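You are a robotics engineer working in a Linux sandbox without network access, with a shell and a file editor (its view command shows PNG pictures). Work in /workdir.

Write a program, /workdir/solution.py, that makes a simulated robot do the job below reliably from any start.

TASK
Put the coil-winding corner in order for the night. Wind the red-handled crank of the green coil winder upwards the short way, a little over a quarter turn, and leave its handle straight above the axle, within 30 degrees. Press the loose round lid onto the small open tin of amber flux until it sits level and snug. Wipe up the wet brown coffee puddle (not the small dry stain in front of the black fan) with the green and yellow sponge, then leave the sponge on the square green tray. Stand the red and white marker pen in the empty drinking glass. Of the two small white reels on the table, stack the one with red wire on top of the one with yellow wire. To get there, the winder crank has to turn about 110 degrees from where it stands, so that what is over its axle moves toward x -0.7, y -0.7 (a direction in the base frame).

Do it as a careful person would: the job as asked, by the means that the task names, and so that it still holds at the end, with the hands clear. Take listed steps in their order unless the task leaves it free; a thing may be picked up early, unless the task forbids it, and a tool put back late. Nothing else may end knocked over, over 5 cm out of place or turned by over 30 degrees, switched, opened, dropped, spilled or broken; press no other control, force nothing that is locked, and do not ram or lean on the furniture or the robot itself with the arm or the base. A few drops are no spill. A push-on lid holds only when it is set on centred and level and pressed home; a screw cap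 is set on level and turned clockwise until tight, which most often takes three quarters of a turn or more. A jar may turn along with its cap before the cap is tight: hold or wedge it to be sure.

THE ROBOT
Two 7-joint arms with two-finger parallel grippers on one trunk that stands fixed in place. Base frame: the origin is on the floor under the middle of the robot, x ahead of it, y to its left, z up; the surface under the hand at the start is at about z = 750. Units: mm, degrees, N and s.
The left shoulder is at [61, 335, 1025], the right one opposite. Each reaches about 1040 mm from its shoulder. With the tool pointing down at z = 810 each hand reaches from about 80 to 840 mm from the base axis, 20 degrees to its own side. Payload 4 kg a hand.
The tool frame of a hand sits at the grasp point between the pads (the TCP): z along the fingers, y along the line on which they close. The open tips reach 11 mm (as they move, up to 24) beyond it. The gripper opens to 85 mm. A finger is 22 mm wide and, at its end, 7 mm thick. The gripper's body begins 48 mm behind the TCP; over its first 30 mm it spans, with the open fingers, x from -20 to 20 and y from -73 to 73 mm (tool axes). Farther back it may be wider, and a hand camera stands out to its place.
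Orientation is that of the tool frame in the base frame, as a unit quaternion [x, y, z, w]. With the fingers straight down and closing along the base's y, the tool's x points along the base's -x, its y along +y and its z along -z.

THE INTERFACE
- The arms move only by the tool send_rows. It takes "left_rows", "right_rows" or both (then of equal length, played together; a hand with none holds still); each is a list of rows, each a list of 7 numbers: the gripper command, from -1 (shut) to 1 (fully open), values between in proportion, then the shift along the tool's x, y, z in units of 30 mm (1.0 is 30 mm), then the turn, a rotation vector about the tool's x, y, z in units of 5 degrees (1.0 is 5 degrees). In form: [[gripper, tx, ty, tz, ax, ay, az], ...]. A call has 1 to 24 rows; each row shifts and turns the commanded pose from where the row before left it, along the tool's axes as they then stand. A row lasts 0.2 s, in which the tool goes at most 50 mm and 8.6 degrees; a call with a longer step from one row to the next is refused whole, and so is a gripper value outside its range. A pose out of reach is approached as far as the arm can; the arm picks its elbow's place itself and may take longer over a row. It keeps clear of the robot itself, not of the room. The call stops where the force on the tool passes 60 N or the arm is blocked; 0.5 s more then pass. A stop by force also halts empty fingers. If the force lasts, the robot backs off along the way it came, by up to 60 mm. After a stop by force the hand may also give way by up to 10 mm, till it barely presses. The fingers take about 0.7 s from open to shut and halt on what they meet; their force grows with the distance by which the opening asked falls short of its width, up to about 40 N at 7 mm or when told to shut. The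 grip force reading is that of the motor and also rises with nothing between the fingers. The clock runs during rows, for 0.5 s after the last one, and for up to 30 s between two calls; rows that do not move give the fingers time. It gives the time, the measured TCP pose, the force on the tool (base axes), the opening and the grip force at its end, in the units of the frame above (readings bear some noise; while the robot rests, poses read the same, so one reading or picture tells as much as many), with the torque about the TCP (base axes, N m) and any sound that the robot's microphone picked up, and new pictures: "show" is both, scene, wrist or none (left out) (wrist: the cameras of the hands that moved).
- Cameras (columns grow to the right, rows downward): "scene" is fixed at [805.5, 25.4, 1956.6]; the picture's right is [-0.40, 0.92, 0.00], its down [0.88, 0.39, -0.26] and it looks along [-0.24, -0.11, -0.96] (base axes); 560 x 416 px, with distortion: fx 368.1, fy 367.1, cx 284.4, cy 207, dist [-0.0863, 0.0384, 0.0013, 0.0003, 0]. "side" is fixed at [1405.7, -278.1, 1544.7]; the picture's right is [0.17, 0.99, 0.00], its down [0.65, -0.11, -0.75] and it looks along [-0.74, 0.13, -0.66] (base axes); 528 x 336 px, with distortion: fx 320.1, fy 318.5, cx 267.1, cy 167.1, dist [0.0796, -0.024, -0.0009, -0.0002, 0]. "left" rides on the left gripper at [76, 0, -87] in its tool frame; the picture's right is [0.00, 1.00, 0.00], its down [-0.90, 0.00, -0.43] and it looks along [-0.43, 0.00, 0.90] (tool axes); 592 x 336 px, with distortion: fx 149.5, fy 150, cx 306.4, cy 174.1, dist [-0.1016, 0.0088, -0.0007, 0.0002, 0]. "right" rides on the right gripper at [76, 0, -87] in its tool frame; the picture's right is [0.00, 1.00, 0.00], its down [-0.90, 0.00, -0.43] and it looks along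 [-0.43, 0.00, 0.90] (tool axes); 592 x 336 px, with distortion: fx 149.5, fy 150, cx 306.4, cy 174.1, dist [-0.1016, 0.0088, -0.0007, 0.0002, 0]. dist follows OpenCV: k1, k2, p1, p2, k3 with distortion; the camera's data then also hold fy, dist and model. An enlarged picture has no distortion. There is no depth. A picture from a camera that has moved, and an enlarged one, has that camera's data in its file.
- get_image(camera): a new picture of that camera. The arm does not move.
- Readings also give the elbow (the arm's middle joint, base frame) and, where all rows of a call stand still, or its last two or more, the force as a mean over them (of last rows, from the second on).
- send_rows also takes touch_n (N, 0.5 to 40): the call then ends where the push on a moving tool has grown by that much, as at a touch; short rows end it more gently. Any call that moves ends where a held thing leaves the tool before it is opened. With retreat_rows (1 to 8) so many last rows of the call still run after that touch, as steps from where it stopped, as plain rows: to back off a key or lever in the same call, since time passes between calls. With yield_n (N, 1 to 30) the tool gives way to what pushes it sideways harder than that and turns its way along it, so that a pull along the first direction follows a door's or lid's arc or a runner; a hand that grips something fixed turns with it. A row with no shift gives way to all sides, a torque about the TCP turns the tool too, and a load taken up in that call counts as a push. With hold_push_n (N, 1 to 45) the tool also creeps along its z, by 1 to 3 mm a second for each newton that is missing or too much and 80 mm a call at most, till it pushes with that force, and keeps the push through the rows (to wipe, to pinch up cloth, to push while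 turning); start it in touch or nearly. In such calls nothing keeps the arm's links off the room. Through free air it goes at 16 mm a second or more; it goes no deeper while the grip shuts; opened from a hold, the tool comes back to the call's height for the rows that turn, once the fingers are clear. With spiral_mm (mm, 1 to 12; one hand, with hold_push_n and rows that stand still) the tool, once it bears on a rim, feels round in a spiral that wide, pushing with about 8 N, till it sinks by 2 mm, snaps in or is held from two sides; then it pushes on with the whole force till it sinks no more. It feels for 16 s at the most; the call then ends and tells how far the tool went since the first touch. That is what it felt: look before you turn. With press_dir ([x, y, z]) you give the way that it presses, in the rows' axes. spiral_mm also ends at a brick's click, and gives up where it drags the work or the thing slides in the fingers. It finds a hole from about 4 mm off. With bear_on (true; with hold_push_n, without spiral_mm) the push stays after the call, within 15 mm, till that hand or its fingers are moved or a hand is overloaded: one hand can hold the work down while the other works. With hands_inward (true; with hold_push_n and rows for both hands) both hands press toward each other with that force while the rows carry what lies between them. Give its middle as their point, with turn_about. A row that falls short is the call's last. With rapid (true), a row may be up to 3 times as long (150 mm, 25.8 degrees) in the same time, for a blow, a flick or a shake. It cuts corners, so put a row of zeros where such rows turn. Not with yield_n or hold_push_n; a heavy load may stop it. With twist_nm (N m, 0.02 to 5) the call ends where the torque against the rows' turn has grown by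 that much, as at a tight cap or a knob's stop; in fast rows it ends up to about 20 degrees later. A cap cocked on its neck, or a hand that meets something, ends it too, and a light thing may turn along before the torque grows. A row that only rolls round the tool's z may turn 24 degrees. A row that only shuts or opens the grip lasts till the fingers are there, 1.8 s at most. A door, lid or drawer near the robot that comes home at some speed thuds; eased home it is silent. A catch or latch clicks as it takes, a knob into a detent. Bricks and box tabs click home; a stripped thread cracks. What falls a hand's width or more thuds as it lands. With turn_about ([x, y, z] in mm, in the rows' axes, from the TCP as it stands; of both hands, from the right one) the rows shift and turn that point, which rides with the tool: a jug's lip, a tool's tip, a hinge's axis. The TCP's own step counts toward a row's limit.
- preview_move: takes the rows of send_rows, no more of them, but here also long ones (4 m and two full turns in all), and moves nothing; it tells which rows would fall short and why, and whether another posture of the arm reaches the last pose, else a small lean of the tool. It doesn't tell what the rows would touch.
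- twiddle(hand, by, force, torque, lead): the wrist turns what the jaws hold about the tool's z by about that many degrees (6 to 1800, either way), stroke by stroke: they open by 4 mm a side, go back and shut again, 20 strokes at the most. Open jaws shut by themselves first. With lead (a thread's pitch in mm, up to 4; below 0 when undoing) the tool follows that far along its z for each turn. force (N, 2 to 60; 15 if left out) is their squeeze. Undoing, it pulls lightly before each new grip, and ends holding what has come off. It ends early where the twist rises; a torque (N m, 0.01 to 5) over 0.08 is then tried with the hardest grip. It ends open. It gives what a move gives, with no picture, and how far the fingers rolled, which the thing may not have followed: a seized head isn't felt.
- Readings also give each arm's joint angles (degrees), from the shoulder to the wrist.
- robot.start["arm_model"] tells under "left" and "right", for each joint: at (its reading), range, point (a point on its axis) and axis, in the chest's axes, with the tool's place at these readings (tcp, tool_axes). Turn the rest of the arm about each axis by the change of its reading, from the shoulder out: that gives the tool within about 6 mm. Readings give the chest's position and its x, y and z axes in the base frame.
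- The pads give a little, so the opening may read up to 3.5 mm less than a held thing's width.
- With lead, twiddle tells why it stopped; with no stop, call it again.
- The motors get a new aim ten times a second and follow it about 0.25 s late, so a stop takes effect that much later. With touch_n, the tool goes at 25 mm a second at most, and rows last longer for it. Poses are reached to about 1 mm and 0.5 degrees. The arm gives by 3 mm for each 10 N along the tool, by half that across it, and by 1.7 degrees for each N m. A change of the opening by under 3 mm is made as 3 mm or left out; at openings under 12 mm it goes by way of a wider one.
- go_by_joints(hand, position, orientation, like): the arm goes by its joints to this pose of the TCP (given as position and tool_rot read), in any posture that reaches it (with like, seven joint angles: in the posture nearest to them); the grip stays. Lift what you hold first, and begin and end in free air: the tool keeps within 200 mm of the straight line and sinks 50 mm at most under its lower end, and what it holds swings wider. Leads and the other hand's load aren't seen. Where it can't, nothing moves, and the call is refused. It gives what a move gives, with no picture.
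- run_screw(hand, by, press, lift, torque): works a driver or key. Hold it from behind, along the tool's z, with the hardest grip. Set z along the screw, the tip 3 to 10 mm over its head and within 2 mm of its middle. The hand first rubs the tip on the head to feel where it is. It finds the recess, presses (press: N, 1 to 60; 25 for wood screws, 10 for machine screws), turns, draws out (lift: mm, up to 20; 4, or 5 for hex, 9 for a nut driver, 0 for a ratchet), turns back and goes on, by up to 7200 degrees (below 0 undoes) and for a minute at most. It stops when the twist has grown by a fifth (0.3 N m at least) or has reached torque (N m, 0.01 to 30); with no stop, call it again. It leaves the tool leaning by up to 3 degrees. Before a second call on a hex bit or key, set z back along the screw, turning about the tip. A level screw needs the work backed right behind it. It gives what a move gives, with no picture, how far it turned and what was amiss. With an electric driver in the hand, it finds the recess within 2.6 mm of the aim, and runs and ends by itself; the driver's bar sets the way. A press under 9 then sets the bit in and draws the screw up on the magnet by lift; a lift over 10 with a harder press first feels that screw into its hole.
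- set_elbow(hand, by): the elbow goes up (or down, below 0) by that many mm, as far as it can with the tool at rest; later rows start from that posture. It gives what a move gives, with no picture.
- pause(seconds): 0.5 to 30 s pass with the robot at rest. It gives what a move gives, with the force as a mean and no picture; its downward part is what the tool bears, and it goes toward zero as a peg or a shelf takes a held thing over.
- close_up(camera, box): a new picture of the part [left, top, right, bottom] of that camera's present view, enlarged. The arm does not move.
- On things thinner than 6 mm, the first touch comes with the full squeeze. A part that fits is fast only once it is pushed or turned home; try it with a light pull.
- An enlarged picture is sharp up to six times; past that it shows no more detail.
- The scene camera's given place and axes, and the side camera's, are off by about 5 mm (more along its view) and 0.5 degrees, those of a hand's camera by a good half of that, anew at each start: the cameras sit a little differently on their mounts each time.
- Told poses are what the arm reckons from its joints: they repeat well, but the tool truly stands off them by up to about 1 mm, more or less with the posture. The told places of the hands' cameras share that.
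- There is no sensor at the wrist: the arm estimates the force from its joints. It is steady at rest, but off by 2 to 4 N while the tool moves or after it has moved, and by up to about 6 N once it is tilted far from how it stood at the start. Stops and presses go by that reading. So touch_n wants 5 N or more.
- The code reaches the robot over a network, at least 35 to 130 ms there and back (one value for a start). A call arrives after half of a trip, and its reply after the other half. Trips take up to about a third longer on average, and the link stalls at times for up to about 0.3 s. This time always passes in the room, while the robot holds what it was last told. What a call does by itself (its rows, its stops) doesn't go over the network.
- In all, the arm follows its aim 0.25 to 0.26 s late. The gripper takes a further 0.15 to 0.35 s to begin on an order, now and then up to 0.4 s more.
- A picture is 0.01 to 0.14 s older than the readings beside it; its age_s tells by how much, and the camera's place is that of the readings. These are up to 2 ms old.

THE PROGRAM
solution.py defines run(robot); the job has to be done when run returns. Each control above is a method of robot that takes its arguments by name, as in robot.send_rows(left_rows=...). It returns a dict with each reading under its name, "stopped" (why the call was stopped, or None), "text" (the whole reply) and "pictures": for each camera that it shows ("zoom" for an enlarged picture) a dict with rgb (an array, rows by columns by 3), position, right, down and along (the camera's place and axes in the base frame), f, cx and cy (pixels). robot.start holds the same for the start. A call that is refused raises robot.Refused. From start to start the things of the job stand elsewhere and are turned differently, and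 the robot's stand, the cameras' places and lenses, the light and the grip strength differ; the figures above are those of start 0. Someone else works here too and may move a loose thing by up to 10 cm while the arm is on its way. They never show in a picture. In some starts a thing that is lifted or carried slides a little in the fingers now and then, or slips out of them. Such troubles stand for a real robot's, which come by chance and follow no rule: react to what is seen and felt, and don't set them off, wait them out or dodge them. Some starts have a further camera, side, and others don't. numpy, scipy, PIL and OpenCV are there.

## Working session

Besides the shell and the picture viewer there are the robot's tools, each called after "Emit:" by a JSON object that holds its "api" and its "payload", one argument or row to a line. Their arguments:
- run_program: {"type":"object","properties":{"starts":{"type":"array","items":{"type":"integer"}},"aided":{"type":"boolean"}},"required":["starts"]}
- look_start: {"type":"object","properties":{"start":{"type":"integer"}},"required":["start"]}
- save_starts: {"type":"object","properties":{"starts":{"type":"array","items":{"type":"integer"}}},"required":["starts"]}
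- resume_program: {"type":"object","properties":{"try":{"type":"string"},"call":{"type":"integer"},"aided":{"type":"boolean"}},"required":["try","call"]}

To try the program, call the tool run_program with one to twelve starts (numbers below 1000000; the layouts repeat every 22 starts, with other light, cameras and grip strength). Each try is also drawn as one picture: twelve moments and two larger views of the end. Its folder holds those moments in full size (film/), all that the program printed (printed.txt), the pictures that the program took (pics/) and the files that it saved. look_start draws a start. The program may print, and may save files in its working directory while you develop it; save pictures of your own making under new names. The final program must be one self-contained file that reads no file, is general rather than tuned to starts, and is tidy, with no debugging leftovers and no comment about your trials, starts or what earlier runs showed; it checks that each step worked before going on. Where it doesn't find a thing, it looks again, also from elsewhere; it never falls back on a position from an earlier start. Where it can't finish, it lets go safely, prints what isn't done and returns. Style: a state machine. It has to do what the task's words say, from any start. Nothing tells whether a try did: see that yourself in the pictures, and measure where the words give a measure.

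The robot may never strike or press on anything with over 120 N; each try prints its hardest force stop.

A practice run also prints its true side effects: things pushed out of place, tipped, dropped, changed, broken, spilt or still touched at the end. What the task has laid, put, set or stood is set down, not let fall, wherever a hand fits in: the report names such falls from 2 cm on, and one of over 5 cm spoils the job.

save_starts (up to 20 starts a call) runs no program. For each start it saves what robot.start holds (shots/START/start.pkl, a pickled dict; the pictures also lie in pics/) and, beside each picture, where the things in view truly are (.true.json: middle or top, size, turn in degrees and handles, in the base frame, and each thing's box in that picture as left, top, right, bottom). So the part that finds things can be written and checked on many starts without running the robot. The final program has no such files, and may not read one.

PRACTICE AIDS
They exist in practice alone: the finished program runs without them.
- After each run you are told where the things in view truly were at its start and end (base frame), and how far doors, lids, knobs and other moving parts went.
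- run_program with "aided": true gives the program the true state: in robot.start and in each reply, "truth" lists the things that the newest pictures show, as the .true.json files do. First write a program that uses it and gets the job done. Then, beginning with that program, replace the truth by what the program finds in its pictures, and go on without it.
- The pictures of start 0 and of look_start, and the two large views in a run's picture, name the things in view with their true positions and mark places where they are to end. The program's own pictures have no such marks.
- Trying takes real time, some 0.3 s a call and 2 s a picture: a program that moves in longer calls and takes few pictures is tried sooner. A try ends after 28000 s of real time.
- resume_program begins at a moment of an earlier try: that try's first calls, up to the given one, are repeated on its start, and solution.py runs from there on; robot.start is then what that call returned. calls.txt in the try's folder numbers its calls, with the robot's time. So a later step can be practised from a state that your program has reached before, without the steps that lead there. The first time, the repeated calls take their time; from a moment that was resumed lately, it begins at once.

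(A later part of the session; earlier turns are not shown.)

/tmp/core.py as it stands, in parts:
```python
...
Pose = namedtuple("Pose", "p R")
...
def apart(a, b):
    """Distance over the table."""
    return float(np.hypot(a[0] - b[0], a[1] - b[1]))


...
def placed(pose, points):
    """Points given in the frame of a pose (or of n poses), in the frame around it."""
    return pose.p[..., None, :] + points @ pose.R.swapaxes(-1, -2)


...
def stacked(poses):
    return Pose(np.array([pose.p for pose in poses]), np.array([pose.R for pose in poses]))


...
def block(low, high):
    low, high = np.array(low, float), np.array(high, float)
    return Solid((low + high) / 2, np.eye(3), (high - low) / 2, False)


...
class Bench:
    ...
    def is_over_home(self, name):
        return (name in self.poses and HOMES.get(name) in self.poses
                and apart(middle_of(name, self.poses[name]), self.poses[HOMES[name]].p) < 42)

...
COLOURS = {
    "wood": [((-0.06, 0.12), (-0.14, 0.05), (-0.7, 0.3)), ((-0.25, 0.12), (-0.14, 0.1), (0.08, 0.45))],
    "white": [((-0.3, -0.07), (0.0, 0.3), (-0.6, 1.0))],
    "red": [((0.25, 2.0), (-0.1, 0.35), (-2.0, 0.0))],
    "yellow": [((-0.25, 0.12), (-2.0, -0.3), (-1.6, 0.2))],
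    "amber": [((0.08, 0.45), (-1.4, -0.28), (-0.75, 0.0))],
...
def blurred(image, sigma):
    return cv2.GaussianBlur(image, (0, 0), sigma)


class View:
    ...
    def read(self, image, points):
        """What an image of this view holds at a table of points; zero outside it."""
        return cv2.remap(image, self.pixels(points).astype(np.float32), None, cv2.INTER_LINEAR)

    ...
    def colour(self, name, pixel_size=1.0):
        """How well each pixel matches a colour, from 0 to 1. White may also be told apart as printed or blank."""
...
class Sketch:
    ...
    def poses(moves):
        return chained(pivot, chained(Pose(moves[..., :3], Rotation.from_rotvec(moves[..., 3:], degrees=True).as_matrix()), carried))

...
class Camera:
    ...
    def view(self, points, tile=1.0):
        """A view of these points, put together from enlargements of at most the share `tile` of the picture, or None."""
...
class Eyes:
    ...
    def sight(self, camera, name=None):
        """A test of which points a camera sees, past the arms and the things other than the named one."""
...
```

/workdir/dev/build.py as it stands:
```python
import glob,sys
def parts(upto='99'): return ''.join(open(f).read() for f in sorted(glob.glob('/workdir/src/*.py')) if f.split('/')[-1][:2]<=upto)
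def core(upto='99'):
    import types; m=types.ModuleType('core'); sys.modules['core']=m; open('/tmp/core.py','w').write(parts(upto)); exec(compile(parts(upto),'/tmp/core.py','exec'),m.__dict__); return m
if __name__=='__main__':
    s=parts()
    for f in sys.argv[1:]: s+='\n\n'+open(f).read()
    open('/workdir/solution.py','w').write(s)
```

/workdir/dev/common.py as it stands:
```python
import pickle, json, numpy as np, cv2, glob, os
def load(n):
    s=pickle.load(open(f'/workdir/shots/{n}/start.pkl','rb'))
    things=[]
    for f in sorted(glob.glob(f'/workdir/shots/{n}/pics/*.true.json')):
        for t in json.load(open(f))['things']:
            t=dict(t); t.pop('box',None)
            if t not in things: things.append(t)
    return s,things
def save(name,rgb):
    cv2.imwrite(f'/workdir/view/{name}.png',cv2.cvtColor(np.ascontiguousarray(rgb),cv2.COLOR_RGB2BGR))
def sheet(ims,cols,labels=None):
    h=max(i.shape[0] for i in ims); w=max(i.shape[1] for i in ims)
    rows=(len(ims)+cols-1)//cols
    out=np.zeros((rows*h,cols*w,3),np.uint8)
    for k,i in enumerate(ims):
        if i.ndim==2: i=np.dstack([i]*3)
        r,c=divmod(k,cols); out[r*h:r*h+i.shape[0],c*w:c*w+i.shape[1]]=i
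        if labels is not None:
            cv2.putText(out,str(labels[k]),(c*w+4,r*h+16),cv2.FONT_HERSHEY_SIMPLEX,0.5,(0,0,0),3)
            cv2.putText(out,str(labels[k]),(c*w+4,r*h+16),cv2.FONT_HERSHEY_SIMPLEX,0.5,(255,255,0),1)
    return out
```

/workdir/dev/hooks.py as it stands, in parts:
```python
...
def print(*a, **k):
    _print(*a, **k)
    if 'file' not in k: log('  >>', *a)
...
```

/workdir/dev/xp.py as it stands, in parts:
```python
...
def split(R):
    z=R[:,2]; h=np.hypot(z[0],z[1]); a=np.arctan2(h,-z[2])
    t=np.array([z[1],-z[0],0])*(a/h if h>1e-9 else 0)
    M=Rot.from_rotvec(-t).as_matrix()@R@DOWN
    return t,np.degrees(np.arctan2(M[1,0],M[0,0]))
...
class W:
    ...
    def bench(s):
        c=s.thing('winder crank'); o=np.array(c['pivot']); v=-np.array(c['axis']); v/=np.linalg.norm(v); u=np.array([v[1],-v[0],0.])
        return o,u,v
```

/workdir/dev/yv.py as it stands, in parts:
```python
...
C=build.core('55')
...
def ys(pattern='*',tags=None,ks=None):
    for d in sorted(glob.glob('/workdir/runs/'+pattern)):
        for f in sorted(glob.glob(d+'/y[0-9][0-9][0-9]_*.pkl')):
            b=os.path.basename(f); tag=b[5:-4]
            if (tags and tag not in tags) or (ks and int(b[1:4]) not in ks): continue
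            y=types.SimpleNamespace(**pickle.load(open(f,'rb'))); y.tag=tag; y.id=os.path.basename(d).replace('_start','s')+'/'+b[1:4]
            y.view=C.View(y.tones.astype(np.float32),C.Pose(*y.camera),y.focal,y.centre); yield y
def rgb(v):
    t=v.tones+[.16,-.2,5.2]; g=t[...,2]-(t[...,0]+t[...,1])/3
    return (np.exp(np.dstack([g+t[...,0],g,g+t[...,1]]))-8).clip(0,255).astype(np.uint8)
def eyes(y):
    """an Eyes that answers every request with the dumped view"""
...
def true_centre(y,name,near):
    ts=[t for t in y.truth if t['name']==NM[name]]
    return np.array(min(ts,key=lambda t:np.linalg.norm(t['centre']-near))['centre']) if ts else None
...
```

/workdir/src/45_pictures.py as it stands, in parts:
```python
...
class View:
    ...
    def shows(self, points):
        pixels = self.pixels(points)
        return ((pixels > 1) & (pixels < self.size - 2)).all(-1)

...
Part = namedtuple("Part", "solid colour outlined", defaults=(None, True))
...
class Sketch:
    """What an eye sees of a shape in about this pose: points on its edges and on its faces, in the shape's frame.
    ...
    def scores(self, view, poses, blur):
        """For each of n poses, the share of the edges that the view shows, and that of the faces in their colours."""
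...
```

View /workdir/view/z.png

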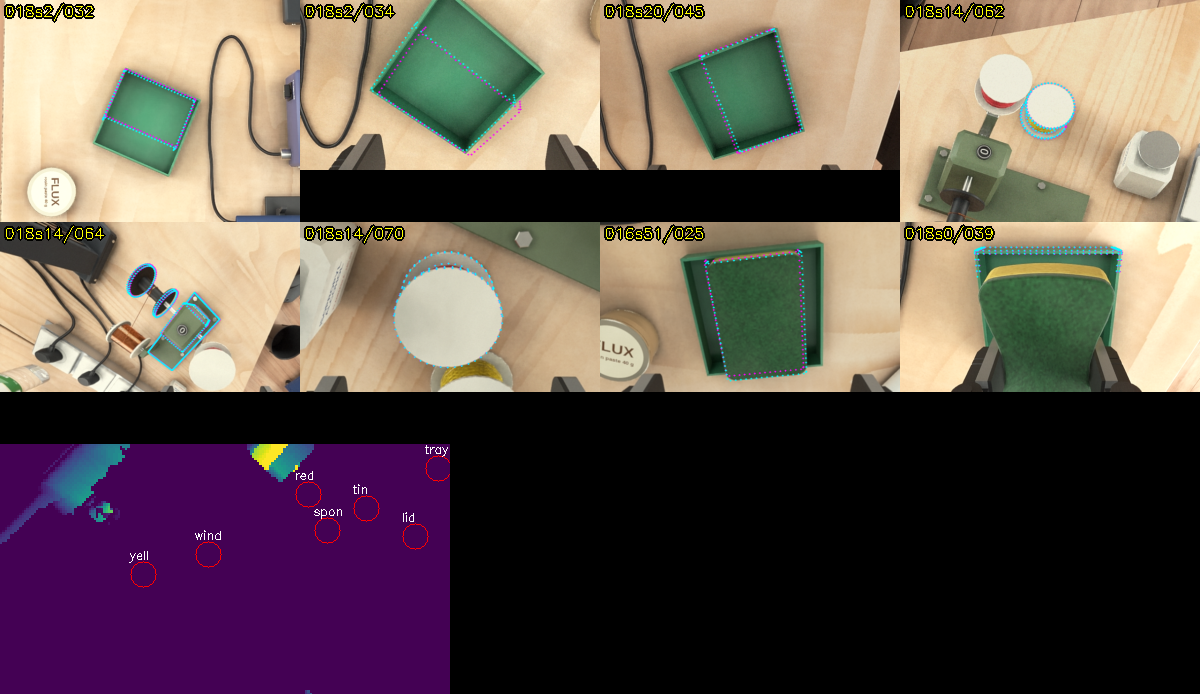

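```bash
cd /workdir/dev; sed -n 1,135p ../src/45_pictures.py; cat > t24.py <<'EOF'
from yv import *
def sides(view,pose,ins):
    r=[]
    for y in (-31.5,31.5):
        sk=C.Sketch([C.Part(C.block((-40,y,32),(40,y,32)))],pose,view.camera.p,lambda P:view.shows(P)&ins(P))
        r.append(sk.scores(view,C.stacked([pose]),1.5)[0][0] if len(sk.edges)>4 else 1.)
    return min(r)
R={}
for y in ys('01[5-8]*',['sponge']):
    if not y.match: continue
    E=eyes(y); P=C.Pose(*y.match); c=true_centre(y,'sponge',P.p); ok=c is not None and C.apart(c,P.p)<12
    R.setdefault((bool(ok),E.bench.is_over_home('sponge'),y.cam=='scene'),[]).append((round(float(sides(y.view,P,E.sight(E.cam,'sponge'))),2),y.id))
for k,v in sorted(R.items()): print('true,home,scene',k,len(v),sorted(v)[:4] if k[0] else sorted(v)[-4:])
EOF
python3 t24.py
python3 - <<'EOF'
import glob,pickle,numpy as np
out=[]
for f in sorted(glob.glob('/workdir/runs/01[5-8]*/first.pkl')):
    F=pickle.load(open(f,'rb'))
    if 'winder' not in F['poses']: continue
    p,R=F['poses']['winder']; r=[]
    for uv,h in (((184,107),12),((70,-740),35),((60,-253),20)):
        g=np.array([p+R@[uv[0]+a,uv[1]+b,0] for a in np.linspace(-h,h,5) for b in np.linspace(-h,h,5)]); i=((g[:,:2]-[160,-1250])/5).round().astype(int).clip(0,[183,499])
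        r.append(int(np.median(F['heights'][i[:,0],i[:,1]])))
    out.append(f"{f.split('/')[3][9:]}:{r[0]}/{r[1]}/{r[2]}")
print(*out)
EOF
```

```text
# ---------------------------------------------------------------- pictures

# A pixel's tones are the logarithms of red over green, of blue over green and of its brightness, less the table's.
# A colour is one or more boxes of tones.
COLOURS = {
    "wood": [((-0.06, 0.12), (-0.14, 0.05), (-0.7, 0.3)), ((-0.25, 0.12), (-0.14, 0.1), (0.08, 0.45))],
    "white": [((-0.3, -0.07), (0.0, 0.3), (-0.6, 1.0))],
    "red": [((0.25, 2.0), (-0.1, 0.35), (-2.0, 0.0))],
    "yellow": [((-0.25, 0.12), (-2.0, -0.3), (-1.6, 0.2))],
    "amber": [((0.08, 0.45), (-1.4, -0.28), (-0.75, 0.0))],
    "coffee": [((0.2, 0.55), (-0.75, -0.22), (-1.4, -0.45))],
    "green": [((-1.2, -0.42), (-0.4, 0.15), (-1.7, -0.1))],
    "olive": [((-0.42, -0.17), (-0.25, 0.08), (-1.5, -0.1))],
    "black": [((-0.35, 0.1), (-0.1, 0.35), (-4.0, -1.0))],
}
COLOURS["green or yellow"] = COLOURS["green"] + COLOURS["yellow"]
COLOURS["red or yellow"] = COLOURS["red"] + COLOURS["yellow"]
COLOURS["red or white"] = COLOURS["red"] + COLOURS["white"]


def tones_of(rgb):
    red, green, blue = np.log(rgb.astype(np.float32) + 8).transpose(2, 0, 1)
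    return np.dstack([red - green, blue - green, (red + green + blue) / 3])


def table_tones(rgb):
    """The tones of the light wood in a picture."""
    tones = tones_of(rgb).reshape(-1, 3)
    wood = tones[((tones > [0.04, -0.35, 4.4]) & (tones < [0.32, -0.07, 9.0])).all(1) & (rgb.max(-1).ravel() < 254)]
    if not len(wood):
        raise Setback("the table is not in view")
    return np.median(wood[wood[:, 2] >= np.median(wood[:, 2]) - 0.1], 0)


def stitched(views):
    """One view out of several parts of the same picture."""
    focal = views[0].focal
    corners = np.array([(corner - view.centre) * focal / view.focal for view in views for corner in (0, view.size)])
    centre, size = -corners.min(0), np.ptp(corners, axis=0).astype(int)
    tones = np.zeros((size[1], size[0], 3), np.float32)
    for view in views:
        scale = focal / view.focal
        warp = np.column_stack([scale * np.eye(2), centre - scale * view.centre])
        cv2.warpAffine(view.tones, warp, size, tones, cv2.INTER_LINEAR, cv2.BORDER_TRANSPARENT)
    return View(tones, views[0].camera, focal, centre)


def blurred(image, sigma):
    return cv2.GaussianBlur(image, (0, 0), sigma)


class View:
    """A picture without distortion, as tones, and the pose of the camera that took it."""

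    def __init__(self, tones, camera, focal, centre):
        self.tones, self.camera, self.focal, self.centre = tones, camera, focal, np.array(centre)
        self.size = np.array(tones.shape[1::-1])
        self.maps = {}

    def pixels(self, points):
        local = (points - self.camera.p) @ self.camera.R
        return self.centre + self.focal * local[..., :2] / np.maximum(local[..., 2:], 1.0)

    def shows(self, points):
        pixels = self.pixels(points)
        return ((pixels > 1) & (pixels < self.size - 2)).all(-1)

    def pixel_size(self, place):
        return max((place - self.camera.p) @ self.camera.R[:, 2], 20.0) / self.focal

    def around(self, points):
        """The part of the view that holds these points."""
        pixels = self.pixels(points).reshape(-1, 2)
        low = np.clip(pixels.min(0), 0, self.size - 8).astype(int)
        high = np.clip(pixels.max(0), low + 8, self.size).astype(int)
        return View(self.tones[low[1]:high[1], low[0]:high[0]], self.camera, self.focal, self.centre - low)

    def read(self, image, points):
        """What an image of this view holds at a table of points; zero outside it."""
        return cv2.remap(image, self.pixels(points).astype(np.float32), None, cv2.INTER_LINEAR)

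    @cached_property
    def edges(self):
        """Thin lines along all edges, as complex numbers of a size up to one, at twice the angle of their normals."""
        smooth = blurred(self.tones * np.float32([2.0, 2.0, 1.0]), 0.9)
        slope = (cv2.Sobel(smooth, -1, 1, 0) + 1j * cv2.Sobel(smooth, -1, 0, 1)) / 8
        doubled = (slope ** 2).sum(-1)
        root = 2000 * np.sqrt(doubled)
        thin = cv2.Canny(root.real.astype(np.int16), root.imag.astype(np.int16), 16, 16, L2gradient=True) > 0
        return (thin * doubled / (np.abs(doubled) + 0.028 ** 2)).astype(np.complex64)

    def edges_within(self, sigma):
        """The edges widened to this many pixels, as an image of two channels."""
        if sigma not in self.maps:
            wide = 2.8 * sigma * blurred(np.dstack([self.edges.real, self.edges.imag]), sigma)
            self.maps[sigma] = wide / np.maximum(np.linalg.norm(wide, axis=-1, keepdims=True), 1)
        return self.maps[sigma]

    def colour(self, name, pixel_size=1.0):
        """How well each pixel matches a colour, from 0 to 1. White may also be told apart as printed or blank."""
        if name not in self.maps:
            if name in ("printed", "blank"):
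                printed = np.clip(blurred(np.abs(self.edges), 3.0 / pixel_size) / pixel_size * 14 - 0.3, 0, 1)
                whitish = np.clip(3 * blurred(self.colour("white"), 3.0 / pixel_size), 0, 1)
                self.maps[name] = whitish * printed if name == "printed" else self.colour("white") * (1 - printed)
            else:
                smooth, soft = blurred(self.tones, 0.8), np.float32([0.05, 0.05, 0.2])
                inside = [np.minimum(smooth - low, high - smooth) / soft for low, high in np.float32(COLOURS[name]).swapaxes(1, 2)]
                self.maps[name] = np.clip(np.max(np.min(inside, -1), 0) + 0.5, 0, 1)
        return self.maps[name]


# ---------------------------------------------------------------- matching shapes to pictures

Part = namedtuple("Part", "solid colour outlined", defaults=(None, True))
AXES = np.vstack([np.eye(3), -np.eye(3)])


@dataclass
class Match:
    """A pose, the shares of the edges and faces that a view bears out there, and the share that was in sight."""
    pose: Pose
    outline: float = 0.0
    colour: float = 0.0
    share: float = 0.0

    @property
    def worth(self):
        return (2 * self.outline + self.colour) / 3


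NO_MATCH = Match(None)

true,home,scene (False, False, False) 1 [(1.0, '016s81/002')]
true,home,scene (False, True, False) 24 [(-0.13, '018s20/062'), (-0.11, '018s20/050'), (-0.1, '018s20/045'), (-0.05, '018s14/039')]
true,home,scene (False, True, True) 5 [(-0.09, '018s1/036'), (-0.07, '018s2/032'), (-0.06, '018s20/041'), (-0.02, '018s14/037')]
true,home,scene (True, False, False) 95 [(0.63, '017s27/003'), (0.64, '016s93/003'), (0.65, '017s93/003'), (0.66, '015s75/018')]
true,home,scene (True, False, True) 20 [(0.1, '017s93/010'), (0.72, '017s103/011'), (0.72, '018s17/010'), (0.77, '017s51/010')]
true,home,scene (True, True, False) 27 [(0.95, '018s9/045'), (0.97, '016s85/027'), (0.98, '015s68/027'), (0.98, '015s71/021')]
68:0/0/190 69:0/190/190 70:0/190/190 71:0/0/190 72:0/0/190 75:0/0/190 76:0/0/190 77:5/25/190 79:0/10/190 80:0/0/190 81:90/0/180 82:0/5/190 100:20/0/170 103:0/0/185 51:0/0/190 71:0/0/185 83:0/0/185 84:0/5/180 85:0/35/190 86:0/0/180 87:0/45/190 93:0/135/190 96:0/10/175 100:65/60/170 103:0/0/185 20:0/70/180 27:0/5/190 51:0/0/190 71:0/0/190 82:0/5/190 87:0/30/190 93:0/160/190 96:0/10/180 0:0/0/190 1:0/75/190 14:0/0/190 17:0/0/190 2:0/0/190 20:0/70/180 6:30/35/190 9:0/0/190
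```

```bash
cd /workdir/dev; cat > t25.py <<'EOF'
from yv import *
ims=[]
for a in sys.argv[1:]:
    y,=ys(a.split('/')[0],ks=[int(a.split('/')[1])]); v=y.view; im=rgb(v); t=C.blurred(v.tones,.8)
    b=[((t>np.array(B)[:,0])&(t<np.array(B)[:,1])).all(-1) for B in C.COLOURS['wood']]
    o=im.copy(); o[b[1]&~b[0]]=(255,0,255); o[~b[0]&~b[1]]//=3
    ims+=[cv2.resize(i,None,fx=600/im.shape[1],fy=600/im.shape[1],interpolation=cv2.INTER_AREA) for i in (im,o)]
save('z',sheet(ims,2))
EOF
python3 t25.py 018_start14/23 017_start100/19 017_start20/15
```

```text
(no output)
```

View /workdir/view/z.png

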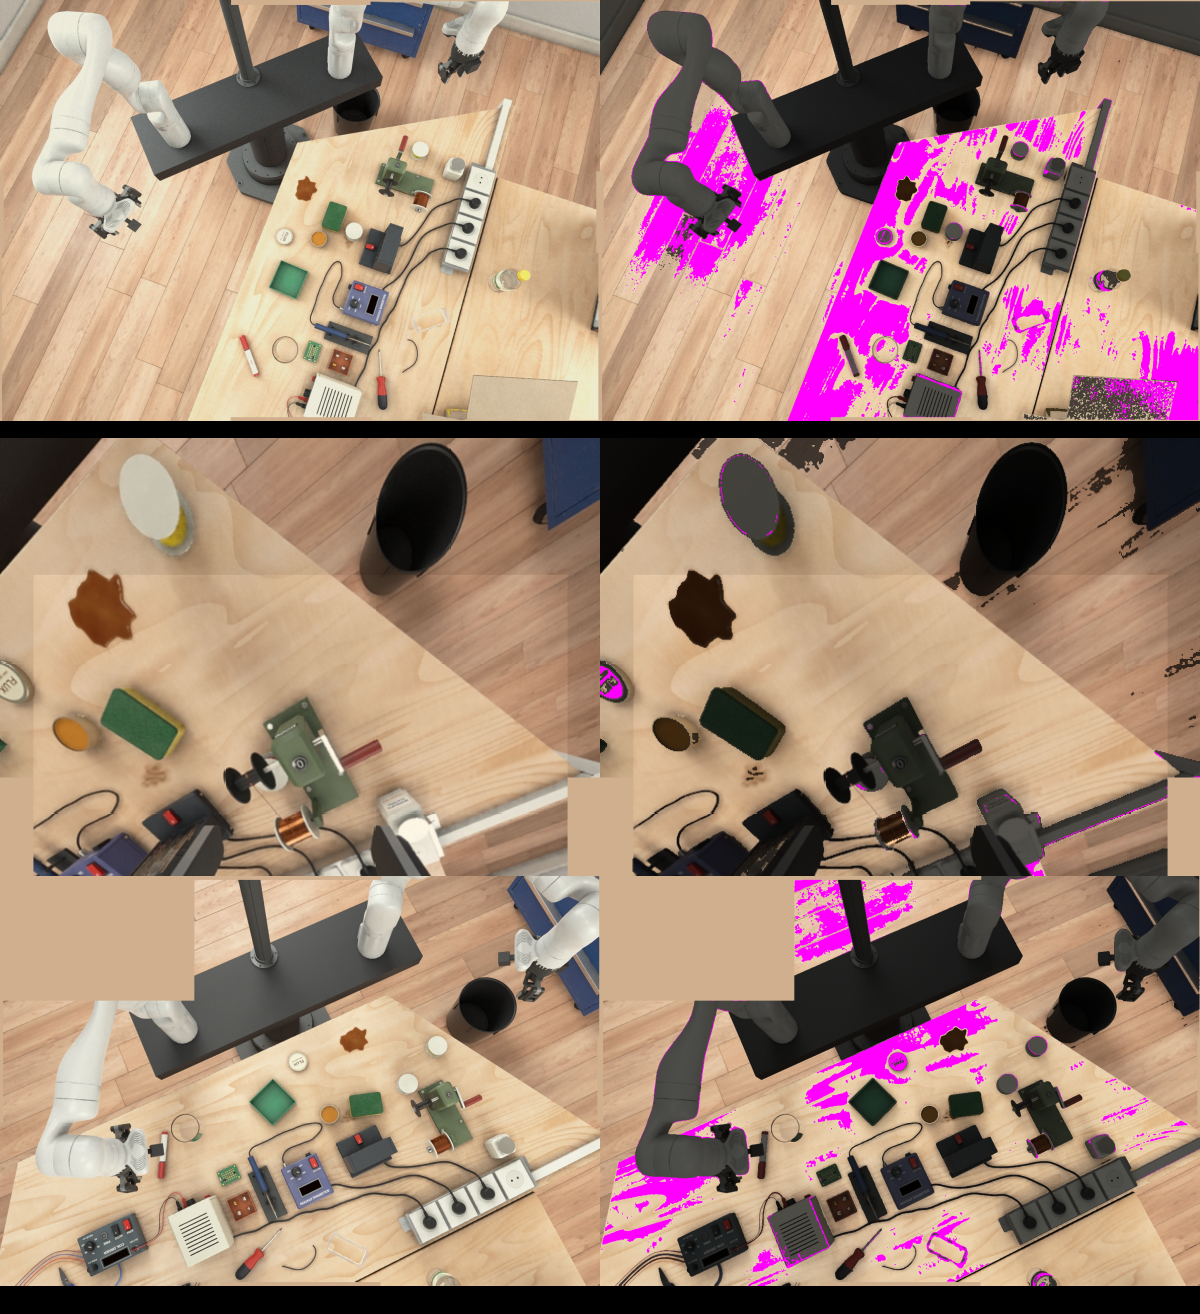

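```bash
cd /workdir/dev; cat > t26.py <<'EOF'
import glob,pickle,sys,numpy as np,cv2
from common import *
ims=[];names=[]
for f in sorted(glob.glob(f'/workdir/runs/{sys.argv[1]}*/first.pkl')):
    F=pickle.load(open(f,'rb'))
    if 'winder' not in F['poses']: continue
    p,R=F['poses']['winder']; u,v=np.meshgrid(np.arange(330,-330,-4.),np.arange(200,-1000,-4.),indexing='ij')
    g=p+np.dstack([u,v,0*u])@R.T; i=((g[...,:2]-[160,-1250])/5).round().astype(int).clip(0,[183,499])
    ims.append(cv2.applyColorMap((F['heights'][i[...,0],i[...,1]].astype(float)*255/190).astype(np.uint8),cv2.COLORMAP_VIRIDIS)[...,::-1].copy()); names.append(f.split('/')[3][9:])
save('z',sheet(ims,4,names))
EOF
python3 t26.py 016
```

```text
(no output)
```

View /workdir/view/z.png

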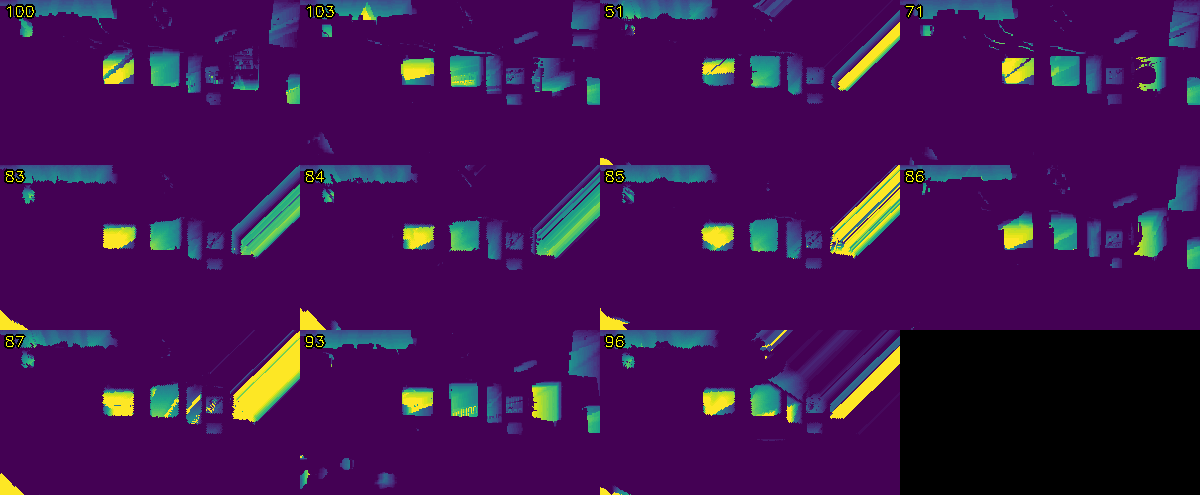

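```bash
cd /workdir/dev; cat > t27.py <<'EOF'
from yv import *
from scipy import ndimage
def old(v): return cv2.morphologyEx(v.colour('wood'),cv2.MORPH_CLOSE,np.ones((3,3),np.uint8))>.6
def new(v):
    k3=np.ones((3,3),np.uint8)
    wood=cv2.morphologyEx(v.colour('wood'),cv2.MORPH_CLOSE,k3)>.6
    plain=ndimage.binary_opening(wood&~ndimage.binary_dilation(np.abs(v.edges)>EDGE,k3),k3,iterations=2)
    lab,n=ndimage.label(plain); ps=(v.camera.p[2]-750)/v.focal; big=np.bincount(lab.ravel())*ps**2>AREA; big[0]=False
    return wood&ndimage.binary_dilation(big[lab],k3,iterations=3)
EDGE,AREA=.45,6000
PARTS={'disp':C.block((178,70,0),(218,110,70)),'psu':C.block((-20,-820,0),(100,-720,110))}
seen=set(); ims=[]
for y in ys('01[5-8]*',['search']):
    key=(y.id.split('/')[0][3:],y.cam)
    if key in seen or 'winder' not in y.poses: continue
    seen.add(key); v=y.view; w=C.Pose(*y.poses['winder']); r=[]
    v.tones[(v.tones==0).all(-1)]=(0,1,0); a,b=old(v),new(v)
    for k,s in PARTS.items():
        P=C.placed(w,s.centre+np.random.default_rng(0).uniform(-1,1,(3000,3))*s.half); P=P[v.shows(P)]
        r.append(f'{k} '+('-' if len(P)<500 else '/'.join(f'{100*v.read(m.astype(np.float32),P[None]).mean():.0f}' for m in(a,b))))
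    P=C.placed(w,np.array([[u,vv,0.] for u in range(-280,-60,4) for vv in range(-800,50,4)])); P=P[v.shows(P)]
    print(y.id,y.cam[0],*r,'free','/'.join(f'{100*v.read(m.astype(np.float32),P[None]).mean():.0f}' for m in(a,b)) if len(P)>100 else '-',end=' | ')
    if y.id in sys.argv[1:]:
        im=rgb(v); im[a&~b]=(255,0,255); im[~a]//=3; ims.append(cv2.resize(im,None,fx=600/im.shape[1],fy=600/im.shape[1],interpolation=cv2.INTER_AREA))
if ims: save('z',sheet(ims,2))
EOF
python3 t27.py 018s14/023 016s100/009 016s71/010 016s100/010
```

```text
015s76/013 s disp 3/0 psu 7/0 free 86/77 | 015s77/032 s disp 1/0 psu 2/0 free 90/84 | 015s81/008 s disp 2/0 psu 2/0 free 71/67 | 015s81/009 r disp 2/0 psu - free 84/80 | 015s81/010 l disp 11/0 psu - free 100/98 | 016s100/009 s disp 1/0 psu 3/0 free 86/81 | 016s100/010 l disp 0/0 psu - free 76/65 | 016s103/010 s disp 0/0 psu 2/0 free 79/72 | 016s71/010 s disp 1/0 psu 4/0 free 78/71 | 016s71/012 r disp - psu 0/0 free 77/74 | 016s85/039 r disp 0/0 psu - free 82/78 | 016s86/039 l disp - psu - free 35/26 | 016s93/010 s disp 4/0 psu 0/0 free 66/55 | 016s93/041 r disp 0/0 psu - free - | 017s103/023 r disp 0/0 psu - free 82/77 | 017s20/015 s disp 1/0 psu 1/0 free 85/78 | 017s20/020 l disp 3/0 psu - free 79/75 | 017s20/024 r disp - psu - free 84/69 | 018s0/030 s disp 9/0 psu 13/0 free 85/80 | 018s1/023 s disp 4/0 psu 2/0 free 83/77 | 018s14/023 s disp 4/0 psu 1/0 free 84/73 | 018s14/068 l disp 0/0 psu - free 38/11 | 018s17/022 s disp 1/0 psu 4/0 free 86/77 | 018s17/068 l disp 23/0 psu - free 99/99 | 018s2/033 s disp 11/0 psu 5/0 free 86/80 | 018s6/039 s disp 1/0 psu 2/0 free 89/83 | 018s9/024 s disp 1/0 psu 8/0 free 82/73 | 018s9/054 r disp - psu - free 78/46 | 
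```

View /workdir/view/z.png

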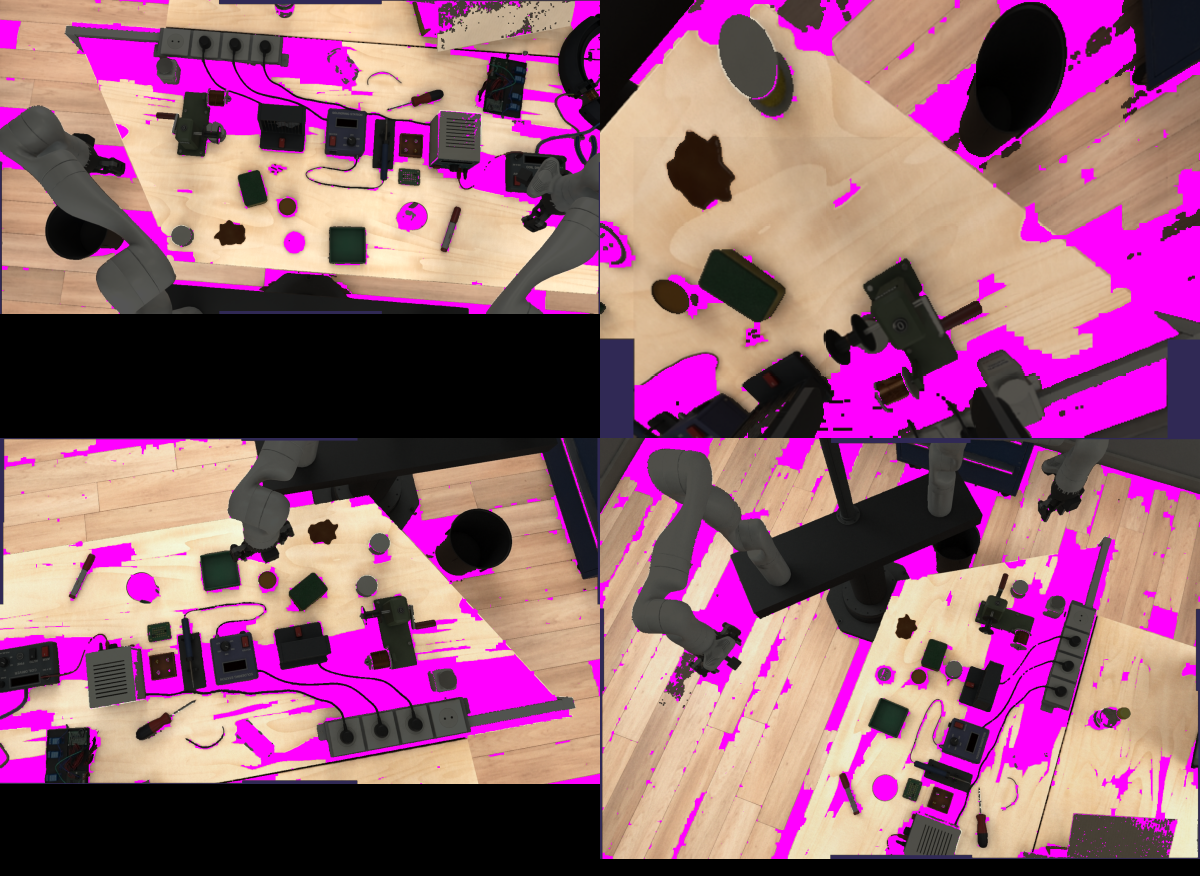

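```bash
cd /workdir/dev; cat > t28.py <<'EOF'
from yv import *
from scipy import ndimage
k3=np.ones((3,3),np.uint8)
def new(v,EDGE,IT,AREA):
    wood=cv2.morphologyEx(v.colour('wood'),cv2.MORPH_CLOSE,k3)>.6
    if not IT: return wood
    plain=ndimage.binary_erosion(wood&(np.abs(v.edges)<EDGE),k3,iterations=IT)
    lab,n=ndimage.label(plain); ps=(v.camera.p[2]-750)/v.focal; big=np.bincount(lab.ravel())*ps**2>AREA; big[0]=False
    return wood&ndimage.binary_dilation(big[lab],k3,iterations=IT+1)
PARTS={'disp':C.block((178,70,0),(218,110,70)),'psu':C.block((-20,-820,0),(100,-720,110))}
SET=[(2,0,0),(2,2,0),(2,3,0),(2,2,600),(2,3,600),(.85,1,600),(.85,2,600),(.75,1,600),(.75,2,300),(.65,1,600),(.65,1,1500)]
seen=set(); R={s:[] for s in SET}
for y in ys('01[5-8]*',['search']):
    key=(y.id.split('/')[0][3:],y.cam)
    if key in seen or 'winder' not in y.poses: continue
    seen.add(key); v=y.view; w=C.Pose(*y.poses['winder']); v.tones[(v.tones==0).all(-1)]=(0,1,0)
    sets=[C.placed(w,s.centre+np.random.default_rng(0).uniform(-1,1,(3000,3))*s.half) for s in PARTS.values()]+[C.placed(w,np.array([[u,vv,0.] for u in range(-280,160,4) for vv in range(-800,130,4)]))]
    sets=[P[v.shows(P)] for P in sets]
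    for s in SET:
        m=new(v,*s).astype(np.float32); R[s].append([100*v.read(m,P[None]).mean() if len(P)>500 else np.nan for P in sets])
for s in SET:
    r=np.array(R[s]); print(s,'disp mean/max %.1f %.0f psu %.1f %.0f'%(np.nanmean(r[:,0]),np.nanmax(r[:,0]),np.nanmean(r[:,1]),np.nanmax(r[:,1])),'free kept mean/min %.3f %.3f'%(np.nanmean(k:=r[:,2]/np.array(R[SET[0]])[:,2]),np.nanmin(k)))
EOF
python3 t28.py
```

```text
(2, 0, 0) disp mean/max 3.4 23 psu 3.5 13 free kept mean/min 1.000 1.000
(2, 2, 0) disp mean/max 1.5 20 psu 1.6 12 free kept mean/min 0.994 0.980
(2, 3, 0) disp mean/max 1.3 20 psu 1.2 12 free kept mean/min 0.992 0.974
(2, 2, 600) disp mean/max 1.5 20 psu 1.1 12 free kept mean/min 0.990 0.928
(2, 3, 600) disp mean/max 0.6 6 psu 1.1 12 free kept mean/min 0.983 0.835
(0.85, 1, 600) disp mean/max 0.0 0 psu 1.0 12 free kept mean/min 0.974 0.837
(0.85, 2, 600) disp mean/max 0.0 0 psu 1.0 12 free kept mean/min 0.967 0.834
(0.75, 1, 600) disp mean/max 0.0 0 psu 1.0 12 free kept mean/min 0.967 0.836
(0.75, 2, 300) disp mean/max 0.0 0 psu 1.0 12 free kept mean/min 0.954 0.831
(0.65, 1, 600) disp mean/max 0.0 0 psu 1.0 12 free kept mean/min 0.957 0.826
(0.65, 1, 1500) disp mean/max 0.0 0 psu 0.7 11 free kept mean/min 0.946 0.803
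```

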